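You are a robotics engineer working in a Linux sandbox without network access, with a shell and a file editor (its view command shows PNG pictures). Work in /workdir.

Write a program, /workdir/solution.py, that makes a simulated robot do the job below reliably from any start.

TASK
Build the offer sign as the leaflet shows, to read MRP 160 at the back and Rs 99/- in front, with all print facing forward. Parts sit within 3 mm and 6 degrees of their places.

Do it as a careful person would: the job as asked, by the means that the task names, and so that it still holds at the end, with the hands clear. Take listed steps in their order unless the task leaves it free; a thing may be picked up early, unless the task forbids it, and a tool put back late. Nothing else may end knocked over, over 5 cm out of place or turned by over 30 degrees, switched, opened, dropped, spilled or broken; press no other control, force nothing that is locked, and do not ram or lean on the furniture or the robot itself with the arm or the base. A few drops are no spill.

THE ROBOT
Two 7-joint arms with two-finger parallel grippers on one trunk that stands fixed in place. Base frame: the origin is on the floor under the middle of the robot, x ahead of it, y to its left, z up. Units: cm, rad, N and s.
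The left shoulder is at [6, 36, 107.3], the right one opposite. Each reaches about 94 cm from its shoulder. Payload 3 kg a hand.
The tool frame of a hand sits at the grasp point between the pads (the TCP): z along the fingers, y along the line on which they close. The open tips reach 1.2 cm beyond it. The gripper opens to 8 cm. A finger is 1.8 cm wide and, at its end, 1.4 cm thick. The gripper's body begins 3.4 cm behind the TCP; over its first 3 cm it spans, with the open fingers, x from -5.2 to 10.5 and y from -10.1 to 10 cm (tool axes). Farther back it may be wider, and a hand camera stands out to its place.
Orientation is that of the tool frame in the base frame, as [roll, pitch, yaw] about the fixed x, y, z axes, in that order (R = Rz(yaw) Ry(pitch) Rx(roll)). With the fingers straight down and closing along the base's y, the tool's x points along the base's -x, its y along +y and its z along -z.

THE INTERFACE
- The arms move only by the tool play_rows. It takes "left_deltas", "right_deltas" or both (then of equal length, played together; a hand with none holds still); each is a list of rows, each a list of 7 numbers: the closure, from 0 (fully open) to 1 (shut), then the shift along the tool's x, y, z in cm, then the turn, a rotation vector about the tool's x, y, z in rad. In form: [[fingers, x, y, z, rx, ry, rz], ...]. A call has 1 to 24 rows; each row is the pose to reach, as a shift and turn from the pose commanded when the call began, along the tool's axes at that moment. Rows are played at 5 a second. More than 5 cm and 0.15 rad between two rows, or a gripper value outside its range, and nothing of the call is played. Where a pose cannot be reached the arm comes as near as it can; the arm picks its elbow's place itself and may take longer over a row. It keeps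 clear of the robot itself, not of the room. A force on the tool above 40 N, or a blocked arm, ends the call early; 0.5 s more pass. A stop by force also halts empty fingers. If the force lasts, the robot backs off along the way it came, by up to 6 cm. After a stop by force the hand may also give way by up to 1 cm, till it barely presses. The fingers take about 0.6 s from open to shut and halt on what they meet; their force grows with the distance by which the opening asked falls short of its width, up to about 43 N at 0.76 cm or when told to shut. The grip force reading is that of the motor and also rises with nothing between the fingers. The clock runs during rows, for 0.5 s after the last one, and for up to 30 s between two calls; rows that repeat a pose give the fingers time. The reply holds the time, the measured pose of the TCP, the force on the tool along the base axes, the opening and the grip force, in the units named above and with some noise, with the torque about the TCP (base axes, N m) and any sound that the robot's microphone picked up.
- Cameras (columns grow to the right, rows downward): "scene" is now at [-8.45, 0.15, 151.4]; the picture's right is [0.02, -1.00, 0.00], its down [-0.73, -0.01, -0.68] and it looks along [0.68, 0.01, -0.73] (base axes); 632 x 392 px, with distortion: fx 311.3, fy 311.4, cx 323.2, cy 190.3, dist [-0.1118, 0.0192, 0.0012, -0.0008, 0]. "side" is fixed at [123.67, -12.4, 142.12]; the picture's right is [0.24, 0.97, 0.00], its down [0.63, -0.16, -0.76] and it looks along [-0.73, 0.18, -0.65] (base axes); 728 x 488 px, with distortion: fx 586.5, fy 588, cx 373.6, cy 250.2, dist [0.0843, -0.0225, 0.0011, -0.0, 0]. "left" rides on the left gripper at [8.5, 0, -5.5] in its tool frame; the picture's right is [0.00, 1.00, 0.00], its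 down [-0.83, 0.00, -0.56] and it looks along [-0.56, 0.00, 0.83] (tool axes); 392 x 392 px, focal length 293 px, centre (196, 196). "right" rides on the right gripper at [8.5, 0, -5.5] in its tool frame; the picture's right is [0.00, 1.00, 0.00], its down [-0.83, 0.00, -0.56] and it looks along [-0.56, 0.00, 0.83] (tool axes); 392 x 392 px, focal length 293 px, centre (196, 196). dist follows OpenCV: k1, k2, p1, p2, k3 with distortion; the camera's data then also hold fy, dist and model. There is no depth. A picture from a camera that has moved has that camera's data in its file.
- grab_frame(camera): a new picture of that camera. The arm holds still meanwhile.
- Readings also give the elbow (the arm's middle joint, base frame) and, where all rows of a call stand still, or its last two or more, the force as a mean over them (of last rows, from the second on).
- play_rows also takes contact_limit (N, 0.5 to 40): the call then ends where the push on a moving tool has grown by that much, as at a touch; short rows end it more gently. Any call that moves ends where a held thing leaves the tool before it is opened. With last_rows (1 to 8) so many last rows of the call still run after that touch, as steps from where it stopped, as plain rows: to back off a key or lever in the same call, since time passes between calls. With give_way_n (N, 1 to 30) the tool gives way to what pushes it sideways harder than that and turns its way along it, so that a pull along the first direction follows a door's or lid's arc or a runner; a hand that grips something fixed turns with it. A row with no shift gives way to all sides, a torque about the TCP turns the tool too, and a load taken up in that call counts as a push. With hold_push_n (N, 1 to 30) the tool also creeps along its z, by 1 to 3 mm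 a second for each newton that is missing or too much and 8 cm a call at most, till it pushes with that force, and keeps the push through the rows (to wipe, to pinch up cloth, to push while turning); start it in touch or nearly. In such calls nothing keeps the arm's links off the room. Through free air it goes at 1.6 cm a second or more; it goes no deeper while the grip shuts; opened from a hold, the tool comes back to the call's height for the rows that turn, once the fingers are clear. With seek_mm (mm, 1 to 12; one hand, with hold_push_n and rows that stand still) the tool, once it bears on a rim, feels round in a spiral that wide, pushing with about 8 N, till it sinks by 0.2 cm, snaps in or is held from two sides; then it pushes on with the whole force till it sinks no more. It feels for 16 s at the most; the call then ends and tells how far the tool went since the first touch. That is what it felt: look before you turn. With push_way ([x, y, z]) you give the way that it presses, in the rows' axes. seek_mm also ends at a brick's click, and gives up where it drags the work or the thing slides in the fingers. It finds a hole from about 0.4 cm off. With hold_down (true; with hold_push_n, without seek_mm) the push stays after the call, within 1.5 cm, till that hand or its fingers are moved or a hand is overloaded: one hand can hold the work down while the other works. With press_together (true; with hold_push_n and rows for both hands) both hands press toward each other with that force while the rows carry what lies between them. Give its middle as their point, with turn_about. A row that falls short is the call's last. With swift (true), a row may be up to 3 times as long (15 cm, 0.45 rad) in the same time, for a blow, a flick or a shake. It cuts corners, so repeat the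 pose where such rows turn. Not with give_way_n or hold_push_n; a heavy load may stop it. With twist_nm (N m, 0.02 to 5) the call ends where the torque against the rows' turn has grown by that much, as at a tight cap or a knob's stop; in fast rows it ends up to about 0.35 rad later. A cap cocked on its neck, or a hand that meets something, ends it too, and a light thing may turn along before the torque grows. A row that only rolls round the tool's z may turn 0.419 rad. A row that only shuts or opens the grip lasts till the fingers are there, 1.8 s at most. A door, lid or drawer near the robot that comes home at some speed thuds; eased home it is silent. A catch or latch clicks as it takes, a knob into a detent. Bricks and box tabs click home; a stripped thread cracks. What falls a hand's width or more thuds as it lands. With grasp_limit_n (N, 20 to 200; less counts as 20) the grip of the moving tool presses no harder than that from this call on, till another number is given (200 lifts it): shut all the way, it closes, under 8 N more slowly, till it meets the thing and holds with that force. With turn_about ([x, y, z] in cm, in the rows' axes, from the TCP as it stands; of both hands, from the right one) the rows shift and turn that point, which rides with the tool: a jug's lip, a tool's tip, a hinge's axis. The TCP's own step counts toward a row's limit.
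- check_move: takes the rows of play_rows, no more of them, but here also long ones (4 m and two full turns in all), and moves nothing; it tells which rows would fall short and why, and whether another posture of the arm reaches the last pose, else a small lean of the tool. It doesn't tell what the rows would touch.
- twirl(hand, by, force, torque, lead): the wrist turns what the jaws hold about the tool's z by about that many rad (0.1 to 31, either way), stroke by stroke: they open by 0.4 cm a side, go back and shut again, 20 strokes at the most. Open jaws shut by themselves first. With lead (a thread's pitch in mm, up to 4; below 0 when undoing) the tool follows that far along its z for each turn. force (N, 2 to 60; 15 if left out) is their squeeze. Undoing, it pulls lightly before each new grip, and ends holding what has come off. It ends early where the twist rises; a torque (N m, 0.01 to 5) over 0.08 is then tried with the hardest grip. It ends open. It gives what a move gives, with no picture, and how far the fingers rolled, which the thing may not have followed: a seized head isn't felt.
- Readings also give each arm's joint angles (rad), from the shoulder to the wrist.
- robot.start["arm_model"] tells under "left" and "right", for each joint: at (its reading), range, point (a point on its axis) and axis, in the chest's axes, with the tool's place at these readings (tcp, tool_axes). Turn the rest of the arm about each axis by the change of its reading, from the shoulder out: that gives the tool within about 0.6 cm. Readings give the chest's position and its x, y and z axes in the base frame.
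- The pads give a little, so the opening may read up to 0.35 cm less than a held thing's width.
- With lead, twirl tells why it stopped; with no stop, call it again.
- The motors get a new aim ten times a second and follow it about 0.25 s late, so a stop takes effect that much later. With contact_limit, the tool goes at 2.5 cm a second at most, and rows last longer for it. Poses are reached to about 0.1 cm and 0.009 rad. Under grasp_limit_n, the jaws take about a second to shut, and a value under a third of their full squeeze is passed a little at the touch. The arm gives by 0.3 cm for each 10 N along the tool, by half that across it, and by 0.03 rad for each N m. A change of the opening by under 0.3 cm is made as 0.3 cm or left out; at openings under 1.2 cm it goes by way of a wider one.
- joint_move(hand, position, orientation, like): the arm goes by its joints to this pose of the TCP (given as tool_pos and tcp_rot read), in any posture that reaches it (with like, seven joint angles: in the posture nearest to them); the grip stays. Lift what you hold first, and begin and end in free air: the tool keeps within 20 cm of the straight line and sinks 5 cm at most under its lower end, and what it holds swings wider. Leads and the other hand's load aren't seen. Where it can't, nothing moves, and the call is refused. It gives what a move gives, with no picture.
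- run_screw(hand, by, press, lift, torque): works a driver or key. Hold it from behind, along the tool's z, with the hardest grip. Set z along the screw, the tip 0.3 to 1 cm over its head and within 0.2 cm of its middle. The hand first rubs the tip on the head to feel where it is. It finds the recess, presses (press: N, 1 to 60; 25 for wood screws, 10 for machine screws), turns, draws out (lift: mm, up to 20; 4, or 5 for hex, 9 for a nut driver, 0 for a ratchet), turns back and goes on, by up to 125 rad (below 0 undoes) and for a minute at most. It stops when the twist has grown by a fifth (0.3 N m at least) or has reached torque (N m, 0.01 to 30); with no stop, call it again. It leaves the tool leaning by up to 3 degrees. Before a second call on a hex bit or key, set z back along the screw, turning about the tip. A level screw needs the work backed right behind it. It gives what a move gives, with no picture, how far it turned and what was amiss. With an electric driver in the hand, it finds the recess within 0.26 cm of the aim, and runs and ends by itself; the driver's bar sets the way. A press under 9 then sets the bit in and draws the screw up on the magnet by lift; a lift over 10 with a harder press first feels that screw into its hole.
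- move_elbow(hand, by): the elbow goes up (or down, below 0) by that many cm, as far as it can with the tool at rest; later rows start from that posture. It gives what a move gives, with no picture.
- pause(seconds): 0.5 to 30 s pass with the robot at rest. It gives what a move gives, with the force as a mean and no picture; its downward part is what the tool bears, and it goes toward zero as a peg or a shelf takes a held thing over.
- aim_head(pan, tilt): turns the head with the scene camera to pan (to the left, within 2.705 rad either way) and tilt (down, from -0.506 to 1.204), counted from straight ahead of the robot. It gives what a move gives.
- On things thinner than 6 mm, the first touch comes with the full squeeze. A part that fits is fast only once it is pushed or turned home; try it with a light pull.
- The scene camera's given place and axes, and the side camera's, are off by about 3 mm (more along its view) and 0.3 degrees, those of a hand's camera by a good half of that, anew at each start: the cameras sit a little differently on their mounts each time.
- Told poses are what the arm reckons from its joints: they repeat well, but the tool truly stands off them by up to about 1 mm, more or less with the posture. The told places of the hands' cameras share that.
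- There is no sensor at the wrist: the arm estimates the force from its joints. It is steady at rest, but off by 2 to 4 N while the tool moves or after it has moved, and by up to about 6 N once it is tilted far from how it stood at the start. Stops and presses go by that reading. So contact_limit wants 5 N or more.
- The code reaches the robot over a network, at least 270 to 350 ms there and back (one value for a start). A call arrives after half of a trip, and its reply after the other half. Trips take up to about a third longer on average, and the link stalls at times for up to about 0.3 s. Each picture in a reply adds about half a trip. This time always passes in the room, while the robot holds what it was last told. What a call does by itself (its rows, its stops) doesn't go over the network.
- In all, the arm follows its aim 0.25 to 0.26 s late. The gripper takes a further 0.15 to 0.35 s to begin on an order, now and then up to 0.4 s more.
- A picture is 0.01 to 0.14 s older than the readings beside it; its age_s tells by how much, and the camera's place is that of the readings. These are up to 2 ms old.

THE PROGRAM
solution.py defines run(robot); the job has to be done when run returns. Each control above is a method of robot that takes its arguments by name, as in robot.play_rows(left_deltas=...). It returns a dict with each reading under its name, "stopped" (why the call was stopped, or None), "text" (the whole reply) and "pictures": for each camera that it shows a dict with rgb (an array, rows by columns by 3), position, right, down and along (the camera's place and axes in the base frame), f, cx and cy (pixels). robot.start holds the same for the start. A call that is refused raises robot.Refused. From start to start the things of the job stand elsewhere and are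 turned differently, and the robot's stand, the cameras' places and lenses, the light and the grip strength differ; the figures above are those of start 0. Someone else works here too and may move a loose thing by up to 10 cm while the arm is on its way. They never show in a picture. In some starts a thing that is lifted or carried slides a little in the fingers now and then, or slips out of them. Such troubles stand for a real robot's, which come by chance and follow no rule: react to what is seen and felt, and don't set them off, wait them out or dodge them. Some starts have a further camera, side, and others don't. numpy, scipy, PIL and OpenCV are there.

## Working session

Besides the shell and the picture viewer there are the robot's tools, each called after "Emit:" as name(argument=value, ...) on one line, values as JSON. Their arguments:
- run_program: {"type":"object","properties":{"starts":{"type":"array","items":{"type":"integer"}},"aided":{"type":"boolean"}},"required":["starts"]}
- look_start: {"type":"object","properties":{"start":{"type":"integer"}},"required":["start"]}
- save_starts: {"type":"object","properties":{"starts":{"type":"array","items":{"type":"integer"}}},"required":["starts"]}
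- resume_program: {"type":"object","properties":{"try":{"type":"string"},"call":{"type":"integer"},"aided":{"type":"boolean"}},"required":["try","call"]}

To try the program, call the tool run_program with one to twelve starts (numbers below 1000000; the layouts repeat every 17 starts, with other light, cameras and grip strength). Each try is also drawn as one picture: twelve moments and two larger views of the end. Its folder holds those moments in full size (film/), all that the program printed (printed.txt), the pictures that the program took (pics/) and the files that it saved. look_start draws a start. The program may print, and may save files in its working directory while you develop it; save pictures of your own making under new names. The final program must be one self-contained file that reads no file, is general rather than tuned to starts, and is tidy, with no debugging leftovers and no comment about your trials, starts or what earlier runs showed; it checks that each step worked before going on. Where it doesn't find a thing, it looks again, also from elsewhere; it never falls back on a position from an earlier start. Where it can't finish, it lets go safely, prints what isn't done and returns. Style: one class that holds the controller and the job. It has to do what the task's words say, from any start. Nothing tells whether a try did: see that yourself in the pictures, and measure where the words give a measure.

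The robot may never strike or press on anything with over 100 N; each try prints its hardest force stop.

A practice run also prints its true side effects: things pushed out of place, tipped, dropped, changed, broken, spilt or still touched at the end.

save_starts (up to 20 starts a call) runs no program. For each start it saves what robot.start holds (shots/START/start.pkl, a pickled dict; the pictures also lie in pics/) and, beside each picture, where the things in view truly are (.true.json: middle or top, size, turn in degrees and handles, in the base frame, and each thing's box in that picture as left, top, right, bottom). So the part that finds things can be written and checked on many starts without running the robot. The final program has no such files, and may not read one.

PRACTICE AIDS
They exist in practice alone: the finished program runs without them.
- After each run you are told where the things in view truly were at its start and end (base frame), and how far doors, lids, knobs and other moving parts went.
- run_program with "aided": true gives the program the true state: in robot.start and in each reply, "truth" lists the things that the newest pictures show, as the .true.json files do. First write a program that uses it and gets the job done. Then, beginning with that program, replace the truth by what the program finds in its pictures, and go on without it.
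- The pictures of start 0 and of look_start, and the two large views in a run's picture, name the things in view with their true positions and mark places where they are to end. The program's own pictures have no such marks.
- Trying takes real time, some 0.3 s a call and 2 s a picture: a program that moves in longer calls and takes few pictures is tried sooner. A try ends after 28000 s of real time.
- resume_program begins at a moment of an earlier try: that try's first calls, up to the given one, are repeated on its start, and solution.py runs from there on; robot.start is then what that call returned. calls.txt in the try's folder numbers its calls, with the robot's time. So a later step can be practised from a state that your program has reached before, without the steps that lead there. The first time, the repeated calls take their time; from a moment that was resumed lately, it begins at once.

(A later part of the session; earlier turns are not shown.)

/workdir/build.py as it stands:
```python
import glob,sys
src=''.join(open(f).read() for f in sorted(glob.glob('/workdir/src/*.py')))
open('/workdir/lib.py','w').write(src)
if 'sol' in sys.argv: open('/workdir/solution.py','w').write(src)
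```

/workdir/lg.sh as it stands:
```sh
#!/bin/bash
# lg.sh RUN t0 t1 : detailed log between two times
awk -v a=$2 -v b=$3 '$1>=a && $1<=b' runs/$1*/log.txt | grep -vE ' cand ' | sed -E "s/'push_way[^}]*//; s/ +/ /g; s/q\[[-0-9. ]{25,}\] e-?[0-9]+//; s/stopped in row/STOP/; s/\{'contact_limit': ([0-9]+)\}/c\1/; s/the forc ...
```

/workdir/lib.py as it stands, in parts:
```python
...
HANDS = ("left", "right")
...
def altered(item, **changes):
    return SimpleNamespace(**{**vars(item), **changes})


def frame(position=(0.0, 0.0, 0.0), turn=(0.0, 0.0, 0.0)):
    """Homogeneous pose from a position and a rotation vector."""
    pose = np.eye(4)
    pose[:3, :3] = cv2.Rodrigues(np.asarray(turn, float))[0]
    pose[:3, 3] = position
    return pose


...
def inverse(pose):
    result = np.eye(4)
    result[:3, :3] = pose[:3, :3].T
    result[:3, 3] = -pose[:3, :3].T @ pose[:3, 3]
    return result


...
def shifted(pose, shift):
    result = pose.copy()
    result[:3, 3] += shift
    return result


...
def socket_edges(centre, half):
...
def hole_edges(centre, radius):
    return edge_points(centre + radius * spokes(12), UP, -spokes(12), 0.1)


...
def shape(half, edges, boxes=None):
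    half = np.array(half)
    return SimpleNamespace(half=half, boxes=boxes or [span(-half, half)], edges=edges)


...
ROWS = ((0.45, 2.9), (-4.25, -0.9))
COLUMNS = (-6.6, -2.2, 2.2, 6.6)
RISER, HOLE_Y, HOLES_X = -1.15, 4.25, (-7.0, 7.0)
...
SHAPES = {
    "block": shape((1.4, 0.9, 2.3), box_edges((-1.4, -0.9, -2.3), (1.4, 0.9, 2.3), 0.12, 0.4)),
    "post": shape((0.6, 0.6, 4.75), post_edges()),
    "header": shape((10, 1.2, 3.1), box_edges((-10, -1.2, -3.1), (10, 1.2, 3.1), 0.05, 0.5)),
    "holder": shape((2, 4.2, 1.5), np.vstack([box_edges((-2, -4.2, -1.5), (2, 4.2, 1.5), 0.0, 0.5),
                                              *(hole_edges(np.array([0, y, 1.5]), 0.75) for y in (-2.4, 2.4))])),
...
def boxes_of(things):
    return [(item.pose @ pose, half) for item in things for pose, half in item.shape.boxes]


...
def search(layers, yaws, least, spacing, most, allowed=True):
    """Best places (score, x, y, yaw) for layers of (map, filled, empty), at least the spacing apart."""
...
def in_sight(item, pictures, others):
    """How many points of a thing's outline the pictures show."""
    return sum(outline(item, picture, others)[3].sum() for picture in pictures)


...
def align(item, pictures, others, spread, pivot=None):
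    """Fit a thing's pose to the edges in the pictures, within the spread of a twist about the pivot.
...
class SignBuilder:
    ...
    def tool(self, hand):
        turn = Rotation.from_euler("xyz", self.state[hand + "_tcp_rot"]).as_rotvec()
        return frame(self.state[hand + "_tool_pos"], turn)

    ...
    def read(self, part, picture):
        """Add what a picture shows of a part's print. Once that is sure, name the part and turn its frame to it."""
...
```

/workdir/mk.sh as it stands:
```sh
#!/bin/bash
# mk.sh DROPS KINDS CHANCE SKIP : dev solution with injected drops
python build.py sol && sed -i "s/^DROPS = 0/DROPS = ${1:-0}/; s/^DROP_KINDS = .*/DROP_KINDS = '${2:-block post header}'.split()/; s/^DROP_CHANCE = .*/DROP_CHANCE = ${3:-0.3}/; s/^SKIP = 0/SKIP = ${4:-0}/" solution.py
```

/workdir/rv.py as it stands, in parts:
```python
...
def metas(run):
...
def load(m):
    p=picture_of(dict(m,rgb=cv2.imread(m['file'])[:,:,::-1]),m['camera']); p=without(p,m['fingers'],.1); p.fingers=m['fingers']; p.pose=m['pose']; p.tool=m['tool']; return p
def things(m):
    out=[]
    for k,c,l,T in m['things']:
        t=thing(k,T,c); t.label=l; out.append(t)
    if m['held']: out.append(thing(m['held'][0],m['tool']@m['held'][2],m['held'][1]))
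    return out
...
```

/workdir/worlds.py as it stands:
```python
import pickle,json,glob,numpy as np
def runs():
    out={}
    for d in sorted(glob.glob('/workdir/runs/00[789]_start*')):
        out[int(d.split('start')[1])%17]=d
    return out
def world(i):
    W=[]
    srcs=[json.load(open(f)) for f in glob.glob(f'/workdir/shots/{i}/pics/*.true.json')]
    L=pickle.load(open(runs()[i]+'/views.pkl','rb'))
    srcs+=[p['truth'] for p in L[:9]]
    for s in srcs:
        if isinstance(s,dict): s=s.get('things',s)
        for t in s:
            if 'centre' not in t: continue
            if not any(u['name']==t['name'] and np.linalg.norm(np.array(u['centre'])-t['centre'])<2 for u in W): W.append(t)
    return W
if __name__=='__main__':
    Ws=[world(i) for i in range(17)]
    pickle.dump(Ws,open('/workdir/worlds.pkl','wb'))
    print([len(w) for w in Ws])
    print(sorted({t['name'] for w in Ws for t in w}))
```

```bash
cd /workdir && ./lg.sh 025_start68 165 212 170 | head -70; awk '$1>=270 && $1<=280' runs/025_start68/log.txt | grep -v cand | grep -v play| head -40 | cut -c1-120
```

```text
 165.4 l 8 [58.66 6.13 90.15] o2.36 g41 F[2 0 -2]  
 167.9 l 8 [56.53 -8.65 82.13] o2.36 g41 F[-0 0 1]  
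 167.9 pic 20
 167.9 hold BLEACH q[0.98] moved [-0.00 0.00 0.01][-0.0 0.0 -0.0] 
 169.8 l 2 c10 [56.43 -8.66 80.91] o2.36 g41 F[1 1 -2]  
 172.0 l 5 c7 [56.49 -8.65 79.86] o2.36 g41 F[2 -0 -0]  STOP 5 (left hand): touch
 173.8 l 3 [56.49 -8.65 79.85] o3.76 g0 F[1 1 -0]  
 175.9 l 6 [56.49 -8.55 85.86] o3.76 g0 F[2 -0 -0]  
 175.9 pic 21
 175.9 confirm BLEACH q[1.00] moved [-0.05 -0.00 -0.00][0.0 0.0 0.0] 
 175.9 MOVE MRP right to slot w2.8/2.8 cost 5.4 lean 20->20
 180.0 l 7 [58.74 13.22 104.87] o3.76 g0 F[1 -0 1]  
 182.3 l 7 [61.01 35.04 124.00] o3.76 g0 F[1 0 -0]  
 185.6 r 8 [58.89 -22.18 97.89] o4.22 g0 F[1 -1 -2]  
 188.2 r 8 [83.83 -4.25 83.74] o4.22 g0 F[-1 -1 -1]  
 188.2 pic 22
 188.2 confirm MRP q[0.97] moved [-0.00 -0.07 -0.01][0.0 -0.0 0.6] 
 191.9 r 5 c8 [83.85 -4.36 79.79] o4.22 g0 F[2 -1 -2]  
 191.9 pic 23
 191.9 confirm MRP q[0.96] moved [0.06 0.02 -0.09][-0.0 0.0 0.7] 
 194.2 r 3 c8 [83.95 -4.23 77.67] o4.22 g0 F[1 1 0]  
 194.2 pic 24
 194.2 confirm MRP q[0.96] moved [-0.00 -0.00 0.02][-0.0 -0.0 0.1] 
 197.1 r 3 [83.97 -4.25 77.71] o2.81 g41 F[0 0 1]  
 198.6 r 2 [83.95 -4.28 78.98] o2.81 g41 F[-0 -1 -4]  
 198.6 pic 25
 198.6 hold MRP q[0.95] moved [0.02 0.01 0.01][0.3 0.0 0.0] 
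 200.5 r 0 elbow [83.95 -4.27 78.97] o2.81 g41 F[-0 -1 -3]  
 202.9 r 7 [74.01 0.60 87.99] o2.81 g41 F[1 -1 -4]  
 204.4 r 0 elbow [74.05 0.60 88.03] o2.81 g41 F[1 -2 -2]  
 206.8 r 7 [59.15 7.88 85.73] o2.81 g42 F[2 -0 -2]  
 206.8 pic 26
 206.8 hold MRP q[0.92] moved [-0.00 -0.00 -0.00][-0.0 0.0 -0.0] 
 206.8 base q[0.33] moved [0.09 0.12 0.02][-0.0 0.0 -0.0] 
 206.8 SETBACK the base is not where it should be <- put/put/insert/owner_in
 210.6 r 7 [69.42 -1.24 85.96] o2.81 g41 F[-1 -1 -3]  
 212.0 r 0 elbow [69.35 -1.09 85.88] o2.81 g41 F[-1 -2 -2]  
 272.2   . picture 38
 279.9   . picture 39
 279.9   confirm BLEACH q[0.95] moved [-0.04 -0.04 -0.02][-0.0 -0.0 -0.0] 
 279.9   confirm MRP q[0.96] moved [0.00 0.04 -0.00][-0.0 -0.0 -1.7] 
 279.9   confirm Rs q[0.92] moved [0.01 -0.01 0.00][0.0 0.0 0.3] 
 279.9   confirm 6 q[0.92] moved [0.06 0.02 -0.00][-0.0 0.0 -0.0] 
 279.9   confirm 0 q[0.88] moved [0.02 -0.02 0.00][-0.0 0.0 0.6] 
 279.9   confirm 8 q[0.88] moved [0.01 -0.01 -0.01][-0.0 0.0 -0.4] 
 279.9   confirm 1 q[0.94] moved [-0.01 -0.05 -0.00][-0.0 0.0 0.0] 
 279.9   confirm 9 q[0.89] moved [0.01 0.00 -0.00][0.0 0.0 -0.6] 
 279.9   confirm 5 q[0.91] moved [-0.01 -0.01 0.00][0.0 0.0 -0.2] 
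 279.9   confirm 9 q[0.92] moved [0.02 -0.01 -0.00][-0.0 0.0 -0.2] 
 279.9   confirm /- q[0.95] moved [0.01 -0.02 -0.00][0.0 0.0 -0.3] 
 279.9   confirm post q[0.94] moved [0.01 -0.02 -0.01][0.0 -0.0 0.0] 
 279.9   confirm post q[0.89] moved [0.01 -0.02 -0.01][0.0 -0.0 0.0] 
 279.9   confirm  q[0.88] moved [0.01 -0.02 -0.00][-0.0 0.0 0.1] 
 279.9 SURVEY table 74.01 left[0.12 0.08 0.21][0.1 -0.0 0.1] right[-0.04 0.14 -0.25][0.1 0.1 -0.2]
 279.9     base  None [65.3 2.5 76.9] 
 279.9     leaflet  None [62.6 36.8 87.4] 
 279.9     holder  None [81.1 15.0 75.5] 
 279.9     header green BLEACH [47.9 -9.0 77.1] 
 279.9     block red MRP [78.1 -9.0 76.3] 
 279.9     block green Rs [42.8 10.5 76.4] 
 279.9     block white 6 [76.9 0.7 76.3] 
 279.9     block white 0 [48.1 11.6 76.4] 
 279.9     block white 8 [48.2 1.5 76.3] 
 279.9     block white 1 [68.1 -12.4 76.3] 
 279.9     block yellow 9 [83.1 3.2 76.3] 
 279.9     block yellow 5 [77.5 8.5 76.3] 
 279.9     block yellow 9 [43.1 2.2 76.4] 
 279.9     block yellow /- [69.2 21.8 76.3] 
 279.9     post grey post [83.4 14.2 79.4] 
 279.9     post grey post [78.9 15.9 79.4] 
 279.9 MOVE MRP right to slot w1.8/1.8 cost 1.1 lean 0->0
```

```bash
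cd /workdir && cat t22.py | head -40; cat rv.py | head -30; ./lg.sh 025_start68 141 166 170
```

```text
from rv import *
import lib
# replay hold sequences; optional synthetic slide of the prior after the first measure
rng=np.random.default_rng(0)
Q=[]; lib.trace=lambda k,*a: Q.append('%.2f/%.2f'%(a[1][0],max(a[1])) if a[1] else '-')
mode=sys.argv[1]; out=[]
fs=[f for pat in sys.argv[2:] for f in sorted(glob.glob('runs/%s*/meta.pkl'%pat))]
for f in fs:
    run=f.split('/')[1]; M=metas(run); B=SignBuilder.__new__(SignBuilder); B.held=None
    for i,m in enumerate(M):
        if not m['held']: B.held=None; continue
        T=things(m)[:-1]; B.base=B.leaflet=B.holder=None; B.parts=T; B.hand=m['camera']; p=load(m)
        B.look=lambda h:p; B.tool=lambda h:m['tool']
        if B.held is None:
            sq=m['held'][2]; k=int(np.argmin([length(t.pose[:3,3]-(M[i-1]['tool']@sq)[:3,3])+99*(t.kind!=m['held'][0]) for t in T]))
            found=inverse(M[i-1]['tool'])@T[k].pose
            B.held=SimpleNamespace(part=T[k],pose=sq,grasped=sq,k=k); first=True
            shoved = [shifted(sq, (x, 0, z)) for x, z in ((0, 0), (-0.5, 0), (0.5, 0), (-1, 0), (1, 0), (0, 0.5), (0, 1))]
            B.measure_hold([(sq, (0.1, 0.12, 0.08, 0.015, 0.02, 0.015), 0.0)]+[(pose, (0.2, 0.15, 0.25, 0.02, 0.08, 0.02), 1.0) for pose in shoved])
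            B.held.grasped=ref=B.held.pose; prev=sq
            if mode=='z': B.held.pose=B.held.grasped=shifted(ref,rng.uniform(.3,1.0)*unit(m['tool'][2,:3]*(1,0,1)))
            if mode=='r': B.held.pose=B.held.grasped=frame(turn=(0,rng.choice([-1,1])*rng.uniform(.06,.2),0))@ref
        else:
            B.held.part=T[B.held.k]; prev=B.held.pose; B.check_hold(float(os.environ.get("D",1))); first=False
        pose=B.held.pose
        if mode=='n':
            d,a=apart(prev,pose)
            if d>0.25 or a>0.045: print(run[:11]+':%.1f'%m['t'],'first' if first else '',B.held.part.label,Q[-1],(pose-prev)[:3,3],'%.1f'%np.degrees(a),versus(altered(B.held.part,pose=m['tool']@pose)) if (setattr(lib.DEV,'truth',m['truth'] or []) or True) else '')
            out.append(d)
        elif not first: out.append((B.held.part.kind,*apart(ref,pose)))
if mode=='n': print(len(out))
else:
    for k in ('block','post','header'):
        o=np.array([x[1:] for x in out if x[0]==k]); print(k,len(o),'recovered',np.mean((o[:,0]<.22)&(o[:,1]<.04)).round(2))
# rv.py RUN idx... : view pictures of a run with the model overlaid ; load(run,i)
from data import *
import sys,glob,os
def metas(run):
    d=glob.glob('runs/%s*'%run)[0]; M=pickle.load(open(d+'/meta.pkl','rb'))
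    fs=sorted((f for f in glob.glob(d+'/pics/*.png') if not os.path.basename(f).startswith('000')),key=lambda f:int(os.path.basename(f).split('_')[0]))[-len(M):]
    for m,f in zip(M,fs): m['file']=f
    for h in HANDS:
        S=[m for m in M if m['camera']==h and 'told' not in m]
        if S and os.environ.get('FIX'):
            off=np.mean([carry(x['tool'],CAMERA_PLACE)-x['position'] for x in S],0)
            for m in S: m['tool']=shifted(picture_of(dict(m,rgb=np.zeros((8,8,3))),h).pose,off)@inverse(CAMERA_MOUNT); m['pose']=shifted(m['pose'],off)
    return M
def load(m):
    p=picture_of(dict(m,rgb=cv2.imread(m['file'])[:,:,::-1]),m['camera']); p=without(p,m['fingers'],.1); p.fingers=m['fingers']; p.pose=m['pose']; p.tool=m['tool']; return p
def things(m):
    out=[]
    for k,c,l,T in m['things']:
        t=thing(k,T,c); t.label=l; out.append(t)
    if m['held']: out.append(thing(m['held'][0],m['tool']@m['held'][2],m['held'][1]))
    return out
if __name__=='__main__':
    M=metas(sys.argv[1]); ims=[]
    for a in sys.argv[2:]:
        m=M[int(a.rstrip('n'))]; ims.append(cv2.resize(draw(load(m),[] if a.endswith('n') else [t for t in things(m) if t.kind!='leaflet'],2),(520,520),interpolation=cv2.INTER_AREA))
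    n=min(3,len(ims)) if len(ims)!=4 else 2
    while len(ims)%n: ims.append(ims[0]*0)
    save('v/a.png',np.vstack([np.hstack(ims[i:i+n]) for i in range(0,len(ims),n)]))
def builder(run,k,start):
    M=metas(run); m=M[k]; st=pickle.load(open(f'shots/{start%17}/start.pkl','rb')); B=SignBuilder(SimpleNamespace(start=st)); B.state=dict(st); B.table=74.0
 141.7 l 6 [85.50 3.70 84.88] o8.02 g0 F[-0 -0 2]  
 141.7 pic 15
 141.7 SURVEY table 74.01 left[0.12 0.08 0.21][0.1 -0.0 0.1] right[-0.04 0.14 -0.25][0.1 0.1 -0.2]
 141.7 base None [62.3 2.1 76.9] 
 141.7 leaflet None [62.6 36.9 87.2] 
 141.7 holder None [81.1 15.1 75.5] 
 141.7 header green BLEACH [52.3 21.6 77.1] 
 141.7 block red MRP [83.9 -4.3 76.3] 
 141.7 block green Rs [42.8 10.5 76.4] 
 141.7 block white 6 [76.8 0.7 76.3] 
 141.7 block white 0 [48.1 11.6 76.4] 
 141.7 block white 8 [48.2 1.5 76.4] 
 141.7 block white 1 [68.2 -12.4 76.3] 
 141.7 block yellow 9 [83.1 3.2 76.3] 
 141.7 block yellow 5 [77.5 8.5 76.3] 
 141.7 block yellow 9 [43.1 2.2 76.4] 
 141.7 block yellow /- [69.2 21.8 76.3] 
 141.7 post grey post [83.4 14.3 79.4] 
 141.7 post grey post [78.9 15.9 79.4] 
 141.7 MOVE BLEACH left to table [48.0 -9.0 77.1] w2.4/2.4 cost 10.0 lean 10->10
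 147.4 l 10 [77.60 9.25 86.90] o3.76 g0 F[2 1 0]  
 150.2 l 10 [68.75 15.41 86.99] o3.76 g0 F[2 -0 1]  
 153.1 l 10 [60.78 20.96 85.89] o3.76 g0 F[2 -1 -1]  
 153.1 pic 16
 153.1 confirm BLEACH q[0.98] moved [0.08 0.02 -0.00][-0.0 0.0 -0.2] 
 156.0 l 4 c8 [60.96 20.98 81.88] o3.76 g0 F[1 0 1]  
 156.0 pic 17
 156.0 confirm BLEACH q[1.00] moved [0.04 -0.01 -0.04][0.0 0.0 0.0] 
 158.4 l 3 c8 [60.96 20.87 79.82] o3.76 g0 F[1 0 -0]  
 158.4 pic 18
 158.4 confirm BLEACH q[1.00] moved [0.00 -0.00 0.01][-0.0 -0.0 0.0] 
 160.9 l 3 [60.97 20.88 79.85] o2.36 g41 F[1 -0 -1]  
 162.2 l 2 [60.94 20.96 81.16] o2.36 g40 F[0 1 -1]  
 162.2 pic 19
 162.2 hold BLEACH q[0.98] moved [0.02 0.01 0.02][0.0 0.0 0.1] 
 165.4 l 8 [58.66 6.13 90.15] o2.36 g41 F[2 0 -2]  
```

```bash
cd /workdir && cat > t23.py <<'E'
from rv import *
M=metas('025_start68')
old=things(M[16])[0]; new=things(M[41])[0]
print(old.pose[:3,3],new.pose[:3,3])
for i in range(10,30):
    p=load(M[i]); r=[]
    for b in (old,new):
        s=altered(b); r.append('%.2f(%d)'%(align(s,[p],[],(0.1,0.1,.04,.001,.001,.008)),in_sight(s,[p],[])))
    print(i,M[i]['t'],M[i]['camera'],r)
E
python t23.py
```

```text
[62.29  2.11 76.91] [65.26  2.53 76.91]
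10 61.0 left ['0.96(291)', '0.29(299)']
11 67.6 left ['0.93(239)', '0.25(283)']
12 113.2 left ['0.74(27)', '0.76(24)']
13 124.8 left ['0.40(74)', '0.86(110)']
14 136.5 left ['0.17(21)', '0.00(3)']
15 141.7 left ['0.42(6)', '0.73(18)']
16 153.1 left ['0.52(28)', '0.89(46)']
17 156.0 left ['0.72(14)', '0.79(14)']
18 158.4 left ['0.33(9)', '0.58(8)']
19 162.2 left ['0.75(12)', '0.74(15)']
20 167.9 left ['0.53(80)', '0.82(70)']
21 175.9 left ['0.48(150)', '0.89(119)']
22 188.2 right ['0.00(0)', '0.00(0)']
23 191.9 right ['0.00(0)', '0.00(0)']
24 194.2 right ['0.00(0)', '0.00(0)']
25 198.6 right ['0.00(0)', '0.00(0)']
26 206.8 right ['0.29(157)', '0.75(191)']
27 214.3 right ['0.40(27)', '0.82(56)']
28 222.2 right ['0.29(59)', '0.78(109)']
29 227.7 right ['0.41(321)', '0.94(308)']
```

```bash
cd /workdir && ./lg.sh 025_start68 66 126 170 | grep -v cand
```

```text
 67.6 l 7 [69.56 11.97 105.26] o8.02 g0 F[2 -1 1]  
 67.6 pic 11
 92.2 l 11 [62.74 5.41 95.34] o2.05 g0 F[2 1 0]  
 95.0 l 10 [56.56 -0.59 86.39] o2.05 g0 F[2 2 1]  
 97.9 l 10 [50.93 -6.13 76.38] o2.05 g0 F[1 -0 1]  
 101.0 l 14 c7 [50.99 -6.07 75.21] o2.05 g0 F[0 -0 1]  STOP 12 (left hand): touch
 101.0 felt [0.07] STOP 12 (l [0.50 -0.50 1.40]
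 102.2 l 2 [50.98 -5.98 81.21] o2.05 g0 F[2 1 -0]  
 110.2 l 0 elbow [50.99 -5.99 81.20] o2.05 g0 F[1 -1 1]  
 113.2 l 10 [78.32 1.42 81.20] o8.02 g0 F[1 0 -0]  
 113.2 pic 12
 117.8 l 10 [75.25 -3.10 83.37] o8.02 g0 F[0 0 1]  
 120.7 l 10 [71.61 -8.11 83.62] o8.02 g0 F[2 1 1]  
 122.1 l 0 elbow [71.62 -8.12 83.59] o8.02 g0 F[0 -0 1]  
 124.8 l 9 [68.45 -12.57 83.70] o8.02 g0 F[1 1 1]  
 124.8 pic 13
```

View /workdir/runs/025_start68/film.png

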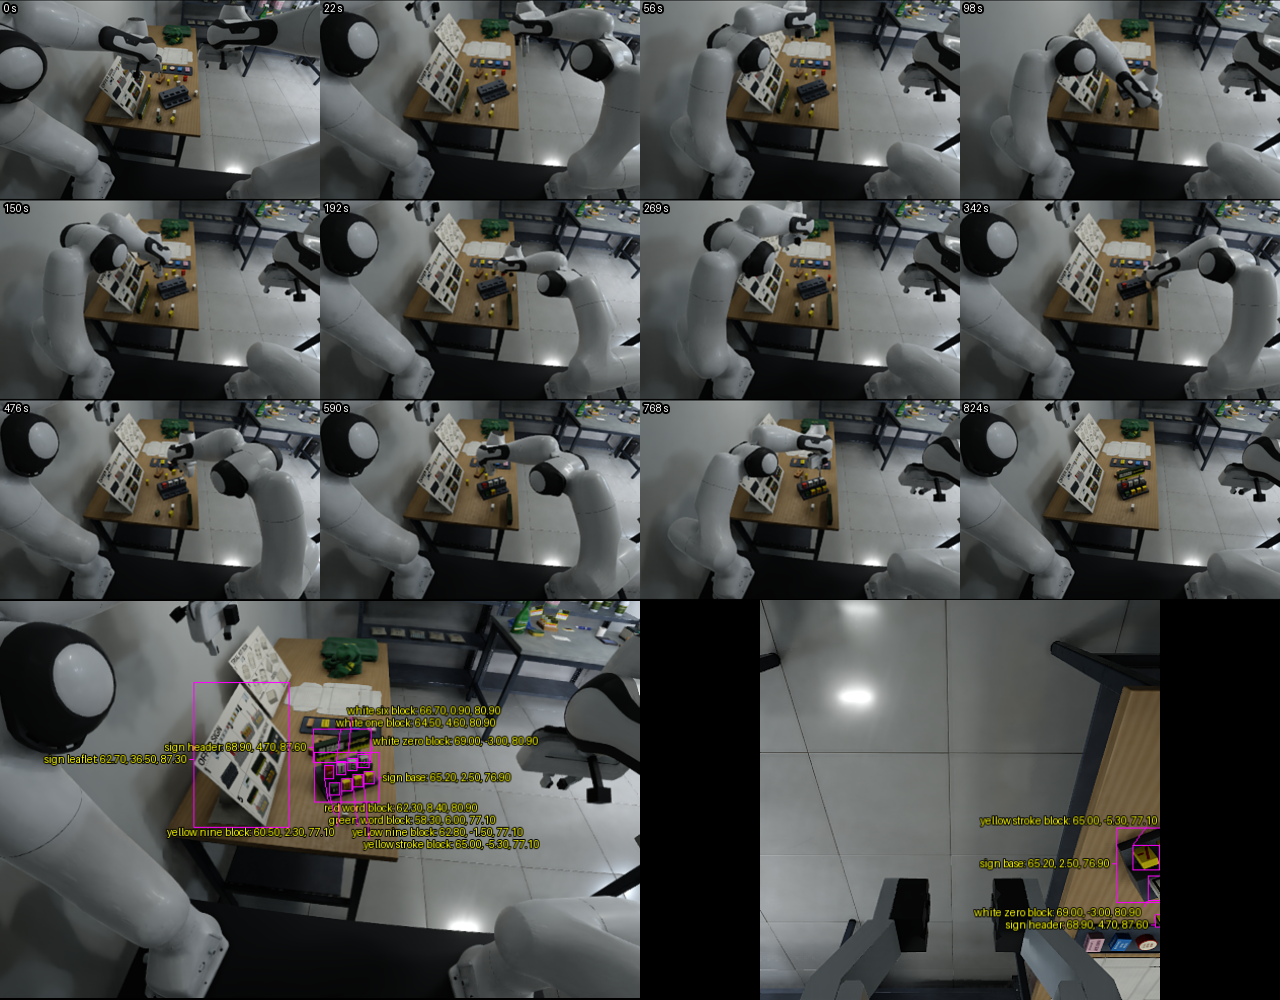

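```bash
cd /workdir && grep -nE " (9[0-9]|1[01][0-9]|12[0-5])\.[0-9]" runs/025_start68/calls.txt | cut -c1-200 | head -30; head -3 runs/025_start68/calls.txt | cut -c1-200; cat > solution.py <<'E'
def run(robot):
    r = robot.grab_frame(camera="scene")
    print(r["t"], [(t["name"], t["centre"], t["yaw"]) for t in r.get("truth", []) if "base" in t["name"]], r["left_tool_pos"])
E
```

```text
41:41 92.2 s play_rows
42:42 95.0 s play_rows
43:43 97.9 s play_rows
44:44 101.0 s play_rows
45:45 102.2 s play_rows
46:46 110.2 s move_elbow
47:47 113.2 s play_rows
48:48 113.5 s grab_frame
49:49 117.8 s play_rows
50:50 120.7 s play_rows
51:51 122.1 s move_elbow
52:52 124.8 s play_rows
53:53 125.2 s grab_frame
1 1.1 s play_rows
2 4.6 s play_rows
3 5.6 s play_rows
```

Emit:
resume_program(try="025_start68", call=46, aided=true)

```text
start 68: the program crashed; ended at 111 s after 1 calls; force stops 0; side effects: none; picture: runs/026_start68/film.png
truly, at the start (base frame, cm): sign base middle [62.2, 2.1, 76.9], turned -57.0 degrees; red word block middle [83.9, -4.4, 76.3], turned -61.0 degrees; white one block middle [68.1, -12.4, 76.3], turned -22.0 degrees; white six block middle [76.9, 0.7, 76.3], turned 115.0 degrees; white zero block middle [48.1, 11.6, 76.3], turned 179.0 degrees; green word block middle [42.8, 10.4, 76.3], turned -35.0 degrees; yellow nine block middle [83.1, 3.2, 76.3], turned 120.0 degrees; yellow nine block middle [43.1, 2.1, 76.3], turned 148.0 degrees; yellow stroke block middle [69.2, 21.8, 76.3], turned 5.0 degrees; sign post middle [78.9, 15.8, 79.3], turned -110.0 degrees; sign post middle [83.4, 14.2, 79.3], turned -110.0 degrees; sign header middle [52.4, 21.6, 77.1], turned -5.0 degrees; sign leaflet middle [62.7, 36.5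, 87.3], turned 2.0 degrees; white eight block middle [48.2, 1.5, 76.3], turned -4.0 degrees; yellow five block middle [77.5, 8.5, 76.3], turned -2.0 degrees; post holder middle [81.1, 15.0, 75.5], turned 70.0 degrees
truly, at the end (base frame, cm): sign base middle [65.2, 2.5, 76.9], turned -59.0 degrees; red word block middle [83.9, -4.4, 76.3], turned -61.0 degrees; white one block middle [68.1, -12.4, 76.3], turned -22.0 degrees; white six block middle [76.9, 0.7, 76.3], turned 115.0 degrees; white zero block middle [48.1, 11.6, 76.3], turned 179.0 degrees; green word block middle [42.8, 10.4, 76.3], turned -35.0 degrees; yellow nine block middle [83.1, 3.2, 76.3], turned 120.0 degrees; yellow nine block middle [43.1, 2.1, 76.3], turned 148.0 degrees; yellow stroke block middle [69.2, 21.8, 76.3], turned 5.0 degrees; sign post middle [78.9, 15.8, 79.3], turned -110.0 degrees; sign post middle [83.4, 14.2, 79.3], turned -110.0 degrees; sign header middle [52.4, 21.6, 77.1], turned -5.0 degrees; white eight block middle [48.2, 1.5, 76.3], turned -4.0 degrees; yellow five block middle [77.5, 8.5, 76.3], turned -2.0 degrees; post holder middle [81.1, 15.0, 75.5], turned 70.0 degrees; sign leaflet middle [62.7, 36.5, 87.3], turned 2.0 degrees
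Traceback (most recent call last):
  File "solution.py", line 3, in run
    print(r["t"], [(t["name"], t["centre"], t["yaw"]) for t in r.get("truth", []) if "base" in t["name"]], r["left_tool_pos"])
          ~^^^^^
KeyError: 't'
```

Emit:
resume_program(try="025_start68", call=48, aided=true)

```text
start 68: the program crashed; ended at 114 s after 1 calls; force stops 0; side effects: none; picture: runs/027_start68/film.png
truly, at the start (base frame, cm): sign base middle [62.2, 2.1, 76.9], turned -57.0 degrees; red word block middle [83.9, -4.4, 76.3], turned -61.0 degrees; white one block middle [68.1, -12.4, 76.3], turned -22.0 degrees; white six block middle [76.9, 0.7, 76.3], turned 115.0 degrees; white zero block middle [48.1, 11.6, 76.3], turned 179.0 degrees; green word block middle [42.8, 10.4, 76.3], turned -35.0 degrees; yellow nine block middle [83.1, 3.2, 76.3], turned 120.0 degrees; yellow nine block middle [43.1, 2.1, 76.3], turned 148.0 degrees; yellow stroke block middle [69.2, 21.8, 76.3], turned 5.0 degrees; sign post middle [78.9, 15.8, 79.3], turned -110.0 degrees; sign post middle [83.4, 14.2, 79.3], turned -110.0 degrees; sign header middle [52.4, 21.6, 77.1], turned -5.0 degrees; sign leaflet middle [62.7, 36.5, 87.3], turned 2.0 degrees; white eight block middle [48.2, 1.5, 76.3], turned -4.0 degrees; yellow five block middle [77.5, 8.5, 76.3], turned -2.0 degrees; post holder middle [81.1, 15.0, 75.5], turned 70.0 degrees
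truly, at the end (base frame, cm): sign base middle [65.2, 2.5, 76.9], turned -59.0 degrees; red word block middle [83.9, -4.4, 76.3], turned -61.0 degrees; white one block middle [68.1, -12.4, 76.3], turned -22.0 degrees; white six block middle [76.9, 0.7, 76.3], turned 115.0 degrees; white zero block middle [48.1, 11.6, 76.3], turned 179.0 degrees; green word block middle [42.8, 10.4, 76.3], turned -35.0 degrees; yellow nine block middle [83.1, 3.2, 76.3], turned 120.0 degrees; yellow nine block middle [43.1, 2.1, 76.3], turned 148.0 degrees; yellow stroke block middle [69.2, 21.8, 76.3], turned 5.0 degrees; sign post middle [78.9, 15.8, 79.3], turned -110.0 degrees; sign post middle [83.4, 14.2, 79.3], turned -110.0 degrees; sign header middle [52.4, 21.6, 77.1], turned -5.0 degrees; yellow five block middle [77.5, 8.5, 76.3], turned -2.0 degrees; post holder middle [81.1, 15.0, 75.5], turned 70.0 degrees; cistern block middle [97.0, 0.6, 75.3], turned -4.0 degrees; polish tin middle [97.0, 7.2, 75.3], turned 10.0 degrees
Traceback (most recent call last):
  File "solution.py", line 3, in run
    print(r["t"], [(t["name"], t["centre"], t["yaw"]) for t in r.get("truth", []) if "base" in t["name"]], r["left_tool_pos"])
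          ~^^^^^
KeyError: 't'
```

```bash
cd /workdir && printf 'def run(robot):\n    pass\n' > solution.py
```

```text
(no output)
```

Emit:
resume_program(try="025_start68", call=42)

```text
start 68: the program ran to its end; ended at 95 s after 0 calls; force stops 0; side effects: none; picture: runs/028_start68/film.png
truly, at the start (base frame, cm): sign base middle [62.2, 2.1, 76.9], turned -57.0 degrees; red word block middle [83.9, -4.4, 76.3], turned -61.0 degrees; white one block middle [68.1, -12.4, 76.3], turned -22.0 degrees; white six block middle [76.9, 0.7, 76.3], turned 115.0 degrees; white zero block middle [48.1, 11.6, 76.3], turned 179.0 degrees; green word block middle [42.8, 10.4, 76.3], turned -35.0 degrees; yellow nine block middle [83.1, 3.2, 76.3], turned 120.0 degrees; yellow nine block middle [43.1, 2.1, 76.3], turned 148.0 degrees; yellow stroke block middle [69.2, 21.8, 76.3], turned 5.0 degrees; sign post middle [78.9, 15.8, 79.3], turned -110.0 degrees; sign post middle [83.4, 14.2, 79.3], turned -110.0 degrees; sign header middle [52.4, 21.6, 77.1], turned -5.0 degrees; sign leaflet middle [62.7, 36.5, 87.3], turned 2.0 degrees; white eight block middle [48.2, 1.5, 76.3], turned -4.0 degrees; yellow five block middle [77.5, 8.5, 76.3], turned -2.0 degrees; post holder middle [81.1, 15.0, 75.5], turned 70.0 degrees
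truly, at the end (base frame, cm): sign base middle [65.2, 2.5, 76.9], turned -59.0 degrees; red word block middle [83.9, -4.4, 76.3], turned -61.0 degrees; white one block middle [68.1, -12.4, 76.3], turned -22.0 degrees; white six block middle [76.9, 0.7, 76.3], turned 115.0 degrees; white zero block middle [48.1, 11.6, 76.3], turned 179.0 degrees; green word block middle [42.8, 10.4, 76.3], turned -35.0 degrees; yellow nine block middle [83.1, 3.2, 76.3], turned 120.0 degrees; yellow nine block middle [43.1, 2.1, 76.3], turned 148.0 degrees; yellow stroke block middle [69.2, 21.8, 76.3], turned 5.0 degrees; sign post middle [78.9, 15.8, 79.3], turned -110.0 degrees; sign post middle [83.4, 14.2, 79.3], turned -110.0 degrees; sign header middle [52.4, 21.6, 77.1], turned -5.0 degrees; white eight block middle [48.2, 1.5, 76.3], turned -4.0 degrees; yellow five block middle [77.5, 8.5, 76.3], turned -2.0 degrees; post holder middle [81.1, 15.0, 75.5], turned 70.0 degrees; sign leaflet middle [62.7, 36.5, 87.3], turned 2.0 degrees
```

```bash
cd /workdir && ./mk.sh 0; ls runs/025_start68; grep -H "SETBACK" runs/*/log.txt | grep -v "slipped" | sed -E 's#runs/##; s#/log.txt##; s/ +/ /g' | cut -c1-130 | tail -50; echo; ls runs | wc -l
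```

```text
calls.txt
film
film.png
log.txt
meta.pkl
pics
printed.txt
solution.py
015_start17: 862.1 SETBACK the left arm was stopped: stopped in row 10 (left hand): the force on the tool passed its limit at 40 N
015_start17: 864.9 SETBACK the left arm was stopped: stopped in row 2 (left hand): the arm was blocked; the commanded pose is now 
015_start17: 923.6 SETBACK the post post is not to be seen <- build:1488 assemble:1478 next_move:1282
015_start17: 991.1 SETBACK the post post is not to be seen <- build:1488 assemble:1478 next_move:1282
015_start17:1058.8 SETBACK the post post is not to be seen <- build:1488 assemble:1478 next_move:1282
015_start17:1123.1 SETBACK the post post is not to be seen <- build:1488 assemble:1478 next_move:1282
015_start17:1163.5 SETBACK the left arm was stopped: stopped in row 9 (left hand): the arm was blocked; the commanded pose is now 
015_start17:1192.8 SETBACK the left arm was stopped: stopped in row 11 (left hand): the arm was blocked (forearm on something outs
019_start35: 628.3 SETBACK the yellow block 9 is not where it should be <- build:1711 assemble:1675 carry_out:1637 pick:1519 confi
019_start35: 719.8 SETBACK the yellow block 9 lies badly in the fingers <- build:1711 assemble:1675 carry_out:1642
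019_start35: 817.0 SETBACK the yellow block 9 lies badly in the fingers <- build:1711 assemble:1675 carry_out:1642
019_start35:1237.2 SETBACK no way to take hold of the post <- build:1711 assemble:1675 next_move:1462
019_start35:1317.0 SETBACK no way to take hold of the post <- build:1711 assemble:1675 next_move:1462
019_start35:1391.4 SETBACK no way to take hold of the post <- build:1711 assemble:1675 next_move:1462
019_start35:1465.1 SETBACK no way to take hold of the post <- build:1711 assemble:1675 next_move:1462
019_start35:1539.2 SETBACK no way to take hold of the post <- build:1711 assemble:1675 next_move:1462
019_start35:1620.0 SETBACK no way to take hold of the post <- build:1711 assemble:1675 next_move:1462
019_start35:1698.1 SETBACK no way to take hold of the post <- build:1711 assemble:1675 next_move:1462
020_start42: 235.1 SETBACK no room for the hand at the place of the white block 6 <- build:1732 assemble:1696 carry_out:1665 put:1
020_start42: 765.8 SETBACK the green block Rs does not get to its place <- build:1732 assemble:1698
020_start42:1360.3 SETBACK the header does not sit in its place <- build:1732 assemble:1696 carry_out:1665 put:1848 put:1650
020_start42:1529.2 SETBACK the post does not go in <- build:1732 assemble:1696 carry_out:1665 put:1848 put:1644 insert:1619
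020_start42:1664.8 SETBACK the post is not to be seen <- build:1732 assemble:1696 next_move:1475
020_start42:1826.1 SETBACK the header does not sit in its place <- build:1734 inspect:1724
020_start42:1918.6 SETBACK the post is not where it should be <- build:1732 assemble:1696 carry_out:1658 pick:1538 confirm:1520
020_start42:2010.5 SETBACK the post is not to be seen <- build:1732 assemble:1696 next_move:1475
020_start42:2109.1 SETBACK no way to take hold of the post <- build:1732 assemble:1696 next_move:1482
020_start42:2212.6 SETBACK the post is not to be seen <- build:1732 assemble:1696 next_move:1475
020_start42:2275.9 SETBACK no way to take hold of the post <- build:1732 assemble:1696 next_move:1482
020_start42:2368.1 SETBACK no way to take hold of the post <- build:1732 assemble:1696 next_move:1482
020_start42:2461.8 SETBACK the post is not to be seen <- build:1732 assemble:1696 next_move:1475
021_start45: 290.5 SETBACK the post lies badly in the fingers <- 
021_start45: 451.2 SETBACK no way to take hold of the post <- next_move
021_start45: 524.8 SETBACK no way to take hold of the post <- next_move
021_start45: 591.7 SETBACK no way to take hold of the post <- next_move
021_start45: 661.4 SETBACK no way to take hold of the post <- next_move
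021_start46: 320.0 SETBACK the post is not to be seen <- next_move
021_start46: 381.9 SETBACK the post is not to be seen <- next_move
021_start46: 454.1 SETBACK the post is not to be seen <- next_move
021_start46: 526.7 SETBACK the post is not to be seen <- next_move
021_start46: 601.0 SETBACK the post is not to be seen <- next_move
021_start47: 392.0 SETBACK the base is not where it should be <- put/put/owner_in
021_start48: 391.7 SETBACK the fingers missed the post <- pick
021_start48: 497.5 SETBACK the base is not where it should be <- put/put/insert/owner_in
022_start49: 253.6 SETBACK the base is not to be seen <- locate_base
022_start51: 305.3 SETBACK the header is not to be seen <- next_move
022_start51: 441.5 SETBACK no way to take hold of the header <- next_move
023_start55: 693.5 SETBACK the yellow block /- is not where it should be <- put/put/confirm
024_start60: 624.3 SETBACK the header is not to be seen <- next_move
025_start68: 206.8 SETBACK the base is not where it should be <- put/put/insert/owner_in

70
```

```bash
cd /workdir && sed -n 1,40p data.py; cat > t24.py <<'E'
import glob,re,json,numpy as np
T={}
for l in range(17):
    T[l]=[]
    for f in glob.glob(f'shots/{l}/pics/*.true.json')+glob.glob(f'shots/{l}/*.true.json'):
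        d=json.load(open(f)); d=d if isinstance(d,list) else d.get('things',d)
        T[l]+=[(t['name'],np.array(t['centre'])) for t in d]
for f in sorted(glob.glob('runs/*/log.txt')):
    s=int(re.search(r'start(\d+)',f).group(1)); L=open(f).read().split('\n')
    i=[k for k,x in enumerate(L) if 'SURVEY' in x]
    if not i: continue
    out=[]
    for x in L[i[0]+1:i[0]+20]:
        m=re.match(r'\s*[\d.]+\s+(base|block|header|post)\s+(.*?)\[([-\d. ]+)\]',x)
        if not m: continue
        p=np.array(m.group(3).split(),float); d=min(np.linalg.norm((p-c)[:2]) for n,c in T[s%17])
        if d>1 and ' 8 ' not in m.group(2)+' ' and ' 5 ' not in m.group(2)+' ': out.append((m.group(1),m.group(2).strip(),round(d,1)))
    if out: print(f,out)
E
python t24.py
```

```text
import pickle
from lib import *
from worlds import runs
np.set_printoptions(precision=2,suppress=True,linewidth=200)
Ws=pickle.load(open('/workdir/worlds.pkl','rb'))
def toolpose(st,h):
    T=frame(st[h+'_tool_pos']); T[:3,:3]=Rotation.from_euler('xyz',st[h+'_tcp_rot']).as_matrix(); return T
def pic(p):
    h=p['camera']; f=[]
    if h in HANDS: T=toolpose(p['state'],h); f=[(T@a,b) for a,b in finger_boxes(p['state'][h+'_opening'])]
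    q=without(picture_of(p,h),f,.1); q.fingers=f; q.raw=p; return q
def views(i): return [pic(p) for p in pickle.load(open(runs()[i]+'/views.pkl','rb'))]
def tpose(t): return upright(*t['centre'],np.radians(t['yaw']))
def truth(i,name): return [t for t in Ws[i] if name in t['name']]
def draw(p,things,k=2,flip=True):
    im=cv2.resize((255*(np.clip(p.rgb,0,255)/255)**.7).astype(np.uint8),None,fx=k,fy=k,interpolation=cv2.INTER_CUBIC)
    for it in things:
        if it.shape.edges is None:
            for T,h in boxes_of([it]):
                c=(project(p,carry(T,CORNERS*h))+.5)*k
                for a in range(8):
                    for b in (1,2,4):
                        if not a&b: cv2.line(im,tuple(c[a].astype(int)),tuple(c[a|b].astype(int)),(255,0,255),1)
            continue
        _,px,_,w=outline(it,p,boxes_of(o for o in things if o is not it))
        for (u,v),x in zip((px+.5)*k-.5,w): cv2.circle(im,(int(round(u*4)),int(round(v*4))),3,(0,255,255) if x==1 else (255,0,255),-1,cv2.LINE_AA,2)
    return im[::-1,::-1].copy() if flip and p.camera in HANDS else im
def save(path,im): cv2.imwrite(path,np.ascontiguousarray(im[:,:,::-1]))
runs/019_start40/log.txt [('block', 'yellow None', np.float64(6.3))]
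runs/020_start42/log.txt [('block', 'yellow None', np.float64(8.3))]
```

```bash
cd /workdir && cat > t25.py <<'E'
from rv import *
import re,collections
R=collections.defaultdict(list); S=collections.defaultdict(list)
for pat in sys.argv[1:]:
  for d in sorted(glob.glob('runs/%s*'%pat)):
    if not os.path.exists(d+'/meta.pkl'): continue
    M=pickle.load(open(d+'/meta.pkl','rb')); base=[t for t in M[-1]['things'] if t[0]=='base'][0][3]; lab=None; blocked=False
    for x in open(d+'/log.txt'):
        w=x.split()
        if w[1]=='MOVE': lab=w[2]; blocked=False; hand=w[3]; wd=re.search(r' w([\d.]+)',x); wd=wd and round(float(wd.group(1)))
        v=[np.array(s.split(),float) for s in re.findall(r'\[([-\d. ]+)\]',x)] if w[1] in('blocked','inserted','sits') else None
        row={'MRP':'back','1':'back','6':'back','0':'back','post':'post','BLEACH':'header'}.get(lab,'front')
        if w[1]=='blocked': blocked=True
        if w[1]=='inserted': R[row].append((blocked,*(base[:3,:3].T@v[0]),wd))
        if w[1]=='sits' and lab==w[2]: S[row].append((*(base[:3,:3].T@v[1]),*(base[:3,:3].T@v[2])))
for k in R:
    a=np.array(R[k],float); b=a[a[:,0]>0]
    print(k,len(a),'blocked %.2f'%a[:,0].mean(),'after seek',b[:,1:4].mean(0) if len(b) else '',b[:,1:4].std(0) if len(b) else '','free',a[a[:,0]==0][:,1:4].mean(0),'| sits',np.mean(S[k],0),np.std(S[k],0)[:3], {w:round(a[a[:,4]==w,0].mean(),2) for w in set(a[:,4])})
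E
python t25.py 024 025
```

```text
back 44 blocked 0.39 after seek [-0.07 -0.01 -0.01] [0.1  0.1  0.07] free [-0.   -0.    0.01] | sits [-0.   -0.    0.04  0.03  0.    0.02] [0.02 0.03 0.07] {np.float64(2.0): np.float64(0.39), np.float64(3.0): np.float64(0.33)}
front 44 blocked 0.39 after seek [0.03 0.03 0.14] [0.09 0.09 0.11] free [0.02 0.03 0.42] | sits [ 0.01  0.07 -0.01 -0.15 -0.01 -0.05] [0.02 0.04 0.08] {np.float64(2.0): np.float64(0.41), np.float64(3.0): np.float64(0.3)}
post 24 blocked 0.04 after seek [ 0.01 -0.05  0.03] [0. 0. 0.] free [0.01 0.01 0.25] | sits [-0.    0.01  0.04 -0.07 -0.01  0.  ] [0.02 0.01 0.06] {np.float64(1.0): np.float64(0.04)}
header 11 blocked 0.00 after seek   free [ 0.02 -0.02 -0.02] | sits [ 0.03  0.03 -0.02  0.29  0.05 -0.04] [0.04 0.06 0.06] {np.float64(2.0): np.float64(0.0)}
```

```bash
cd /workdir && cat > t26.py <<'E'
from rv import *
import multiprocessing as mp
def one(d):
    run=d.split('/')[1]; M=metas(run); out=[]; rng=np.random.default_rng(0)
    for i,m in enumerate(M):
        if m['camera'] not in HANDS or not m['things'] or i<12: continue
        T=things(m); p=load(m); base=T[0]; others=boxes_of(T[1:])
        n=in_sight(base,[p],others)
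        if n<25: continue
        q=align(altered(base),[p],others,(0.12,0.12,.04,.001,.001,.008))
        a=rng.uniform(0,7); s=altered(base,pose=shifted(base.pose,rng.uniform(2,10)*np.array([np.cos(a),np.sin(a),0]))@frame(turn=(0,0,rng.normal()*.05)))
        n2=in_sight(s,[p],others); q2=align(s,[p],others,(0.12,0.12,.04,.001,.001,.008))
        out.append((run,i,m['t'],n,q,n2,q2))
    return out
with mp.Pool(6) as P: O=sum(P.map(one,[d for pat in ('024','025') for d in sorted(glob.glob('runs/%s*'%pat))]),[])
for lo,hi in ((25,40),(40,60),(60,100),(100,999)):
    a=np.array([o[4] for o in O if lo<=o[3]<hi and not('68' in o[0] and o[2]<280)]); b=np.array([o[6] for o in O if lo<=o[5]<hi])
    print(lo,hi,len(a),'true',np.percentile(a,[0,1,5,50]),'moved',np.percentile(b,[50,75,90,99]))
print([(o[0][-2:],o[1],int(o[3]),round(o[4],2)) for o in O if o[4]<.6 and o[3]>40])
E
OMP_NUM_THREADS=1 python t26.py; nproc
```

```text
25 40 127 true [0.54 0.55 0.7  0.89] moved [0.3  0.43 0.52 0.58]
40 60 107 true [0.6  0.69 0.73 0.9 ] moved [0.3  0.39 0.51 0.65]
60 100 210 true [0.64 0.66 0.75 0.91] moved [0.26 0.36 0.46 0.59]
100 999 351 true [0.69 0.7  0.74 0.88] moved [0.23 0.31 0.38 0.5 ]
[('68', 13, 73, 0.42), ('68', 20, 54, 0.48), ('68', 21, 147, 0.49), ('68', 26, 134, 0.35), ('68', 28, 61, 0.34), ('68', 29, 314, 0.42), ('68', 30, 317, 0.38), ('68', 31, 284, 0.29), ('68', 32, 304, 0.3), ('68', 33, 60, 0.12), ('68', 34, 61, 0.49), ('68', 35, 165, 0.33), ('68', 36, 117, 0.36), ('68', 37, 253, 0.21), ('68', 38, 291, 0.26), ('68', 39, 246, 0.32)]
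2
```

```bash
cd /workdir && cat > t27.py <<'E'
from rv import *
E=SHAPES['base'].edges
def part(f): return shape((10,5.9,2.9),f,SHAPES['base'].boxes)
sock=lambda r:np.vstack([socket_edges(np.array([x,*ROWS[r]]),(1.475,.975)) for x in COLUMNS])
holes=np.vstack([hole_edges(np.array([x,HOLE_Y,2.9]),.68) for x in HOLES_X])
out=[]
for d in sorted(glob.glob('runs/024*')+glob.glob('runs/025_start6[5679]')):
    M=metas(d.split('/')[1]); k=[i for i,m in enumerate(M) if m['held']][0]
    P=[load(m) for m in M[1:12] if m['camera'] in HANDS]; T=things(M[k-1]); base=T[0]
    for p,m in zip(P,M[1:12]):
        ref=[x for x in M[k-3:] if x['camera']==m['camera']][0]
        p.pose=p.tool@inverse(ref['tool'])@ref['pose']
    oth=boxes_of(T[1:]); align(base,P,oth,(.1,.1,.05,.001,.001,.008)); r=[]
    for e in (sock(0),sock(1),holes):
        s=altered(base,shape=part(e)); q=align(s,P,oth,(.15,.15,.002,.0001,.0001,.0001)); r+=[*(inverse(base.pose)@s.pose)[:2,3],q]
    out.append(r); print(d,np.array(r))
print(np.mean(out,0))
E
python t27.py
```

```text
runs/024_start59 [ 0.01 -0.02  0.93  0.    0.07  0.92  0.    0.01  0.64]
runs/024_start60 [ 0.02 -0.01  0.99  0.01  0.06  0.96 -0.02 -0.01  0.87]
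runs/024_start61 [ 0.01 -0.01  0.95 -0.01  0.07  0.92  0.04  0.02  0.58]
runs/024_start62 [ 0.01 -0.01  0.96 -0.    0.1   0.94  0.03 -0.01  0.65]
runs/024_start63 [-0.01 -0.01  1.   -0.01  0.09  0.97 -0.01 -0.01  0.96]
runs/024_start64 [ 0.01 -0.01  0.92  0.    0.07  0.93 -0.   -0.02  0.7 ]
runs/025_start65 [ 0.01 -0.02  0.96 -0.    0.06  0.98  0.   -0.01  0.73]
runs/025_start66 [-0.    0.03  0.95 -0.01  0.11  0.86 -0.02  0.02  0.75]
runs/025_start67 [ 0.01 -0.03  0.99 -0.    0.06  0.99 -0.01 -0.03  0.84]
runs/025_start69 [ 0.01  0.03  0.95  0.    0.09  0.93 -0.01  0.01  0.76]
[ 0.01 -0.01  0.96 -0.    0.08  0.94  0.   -0.    0.75]
```

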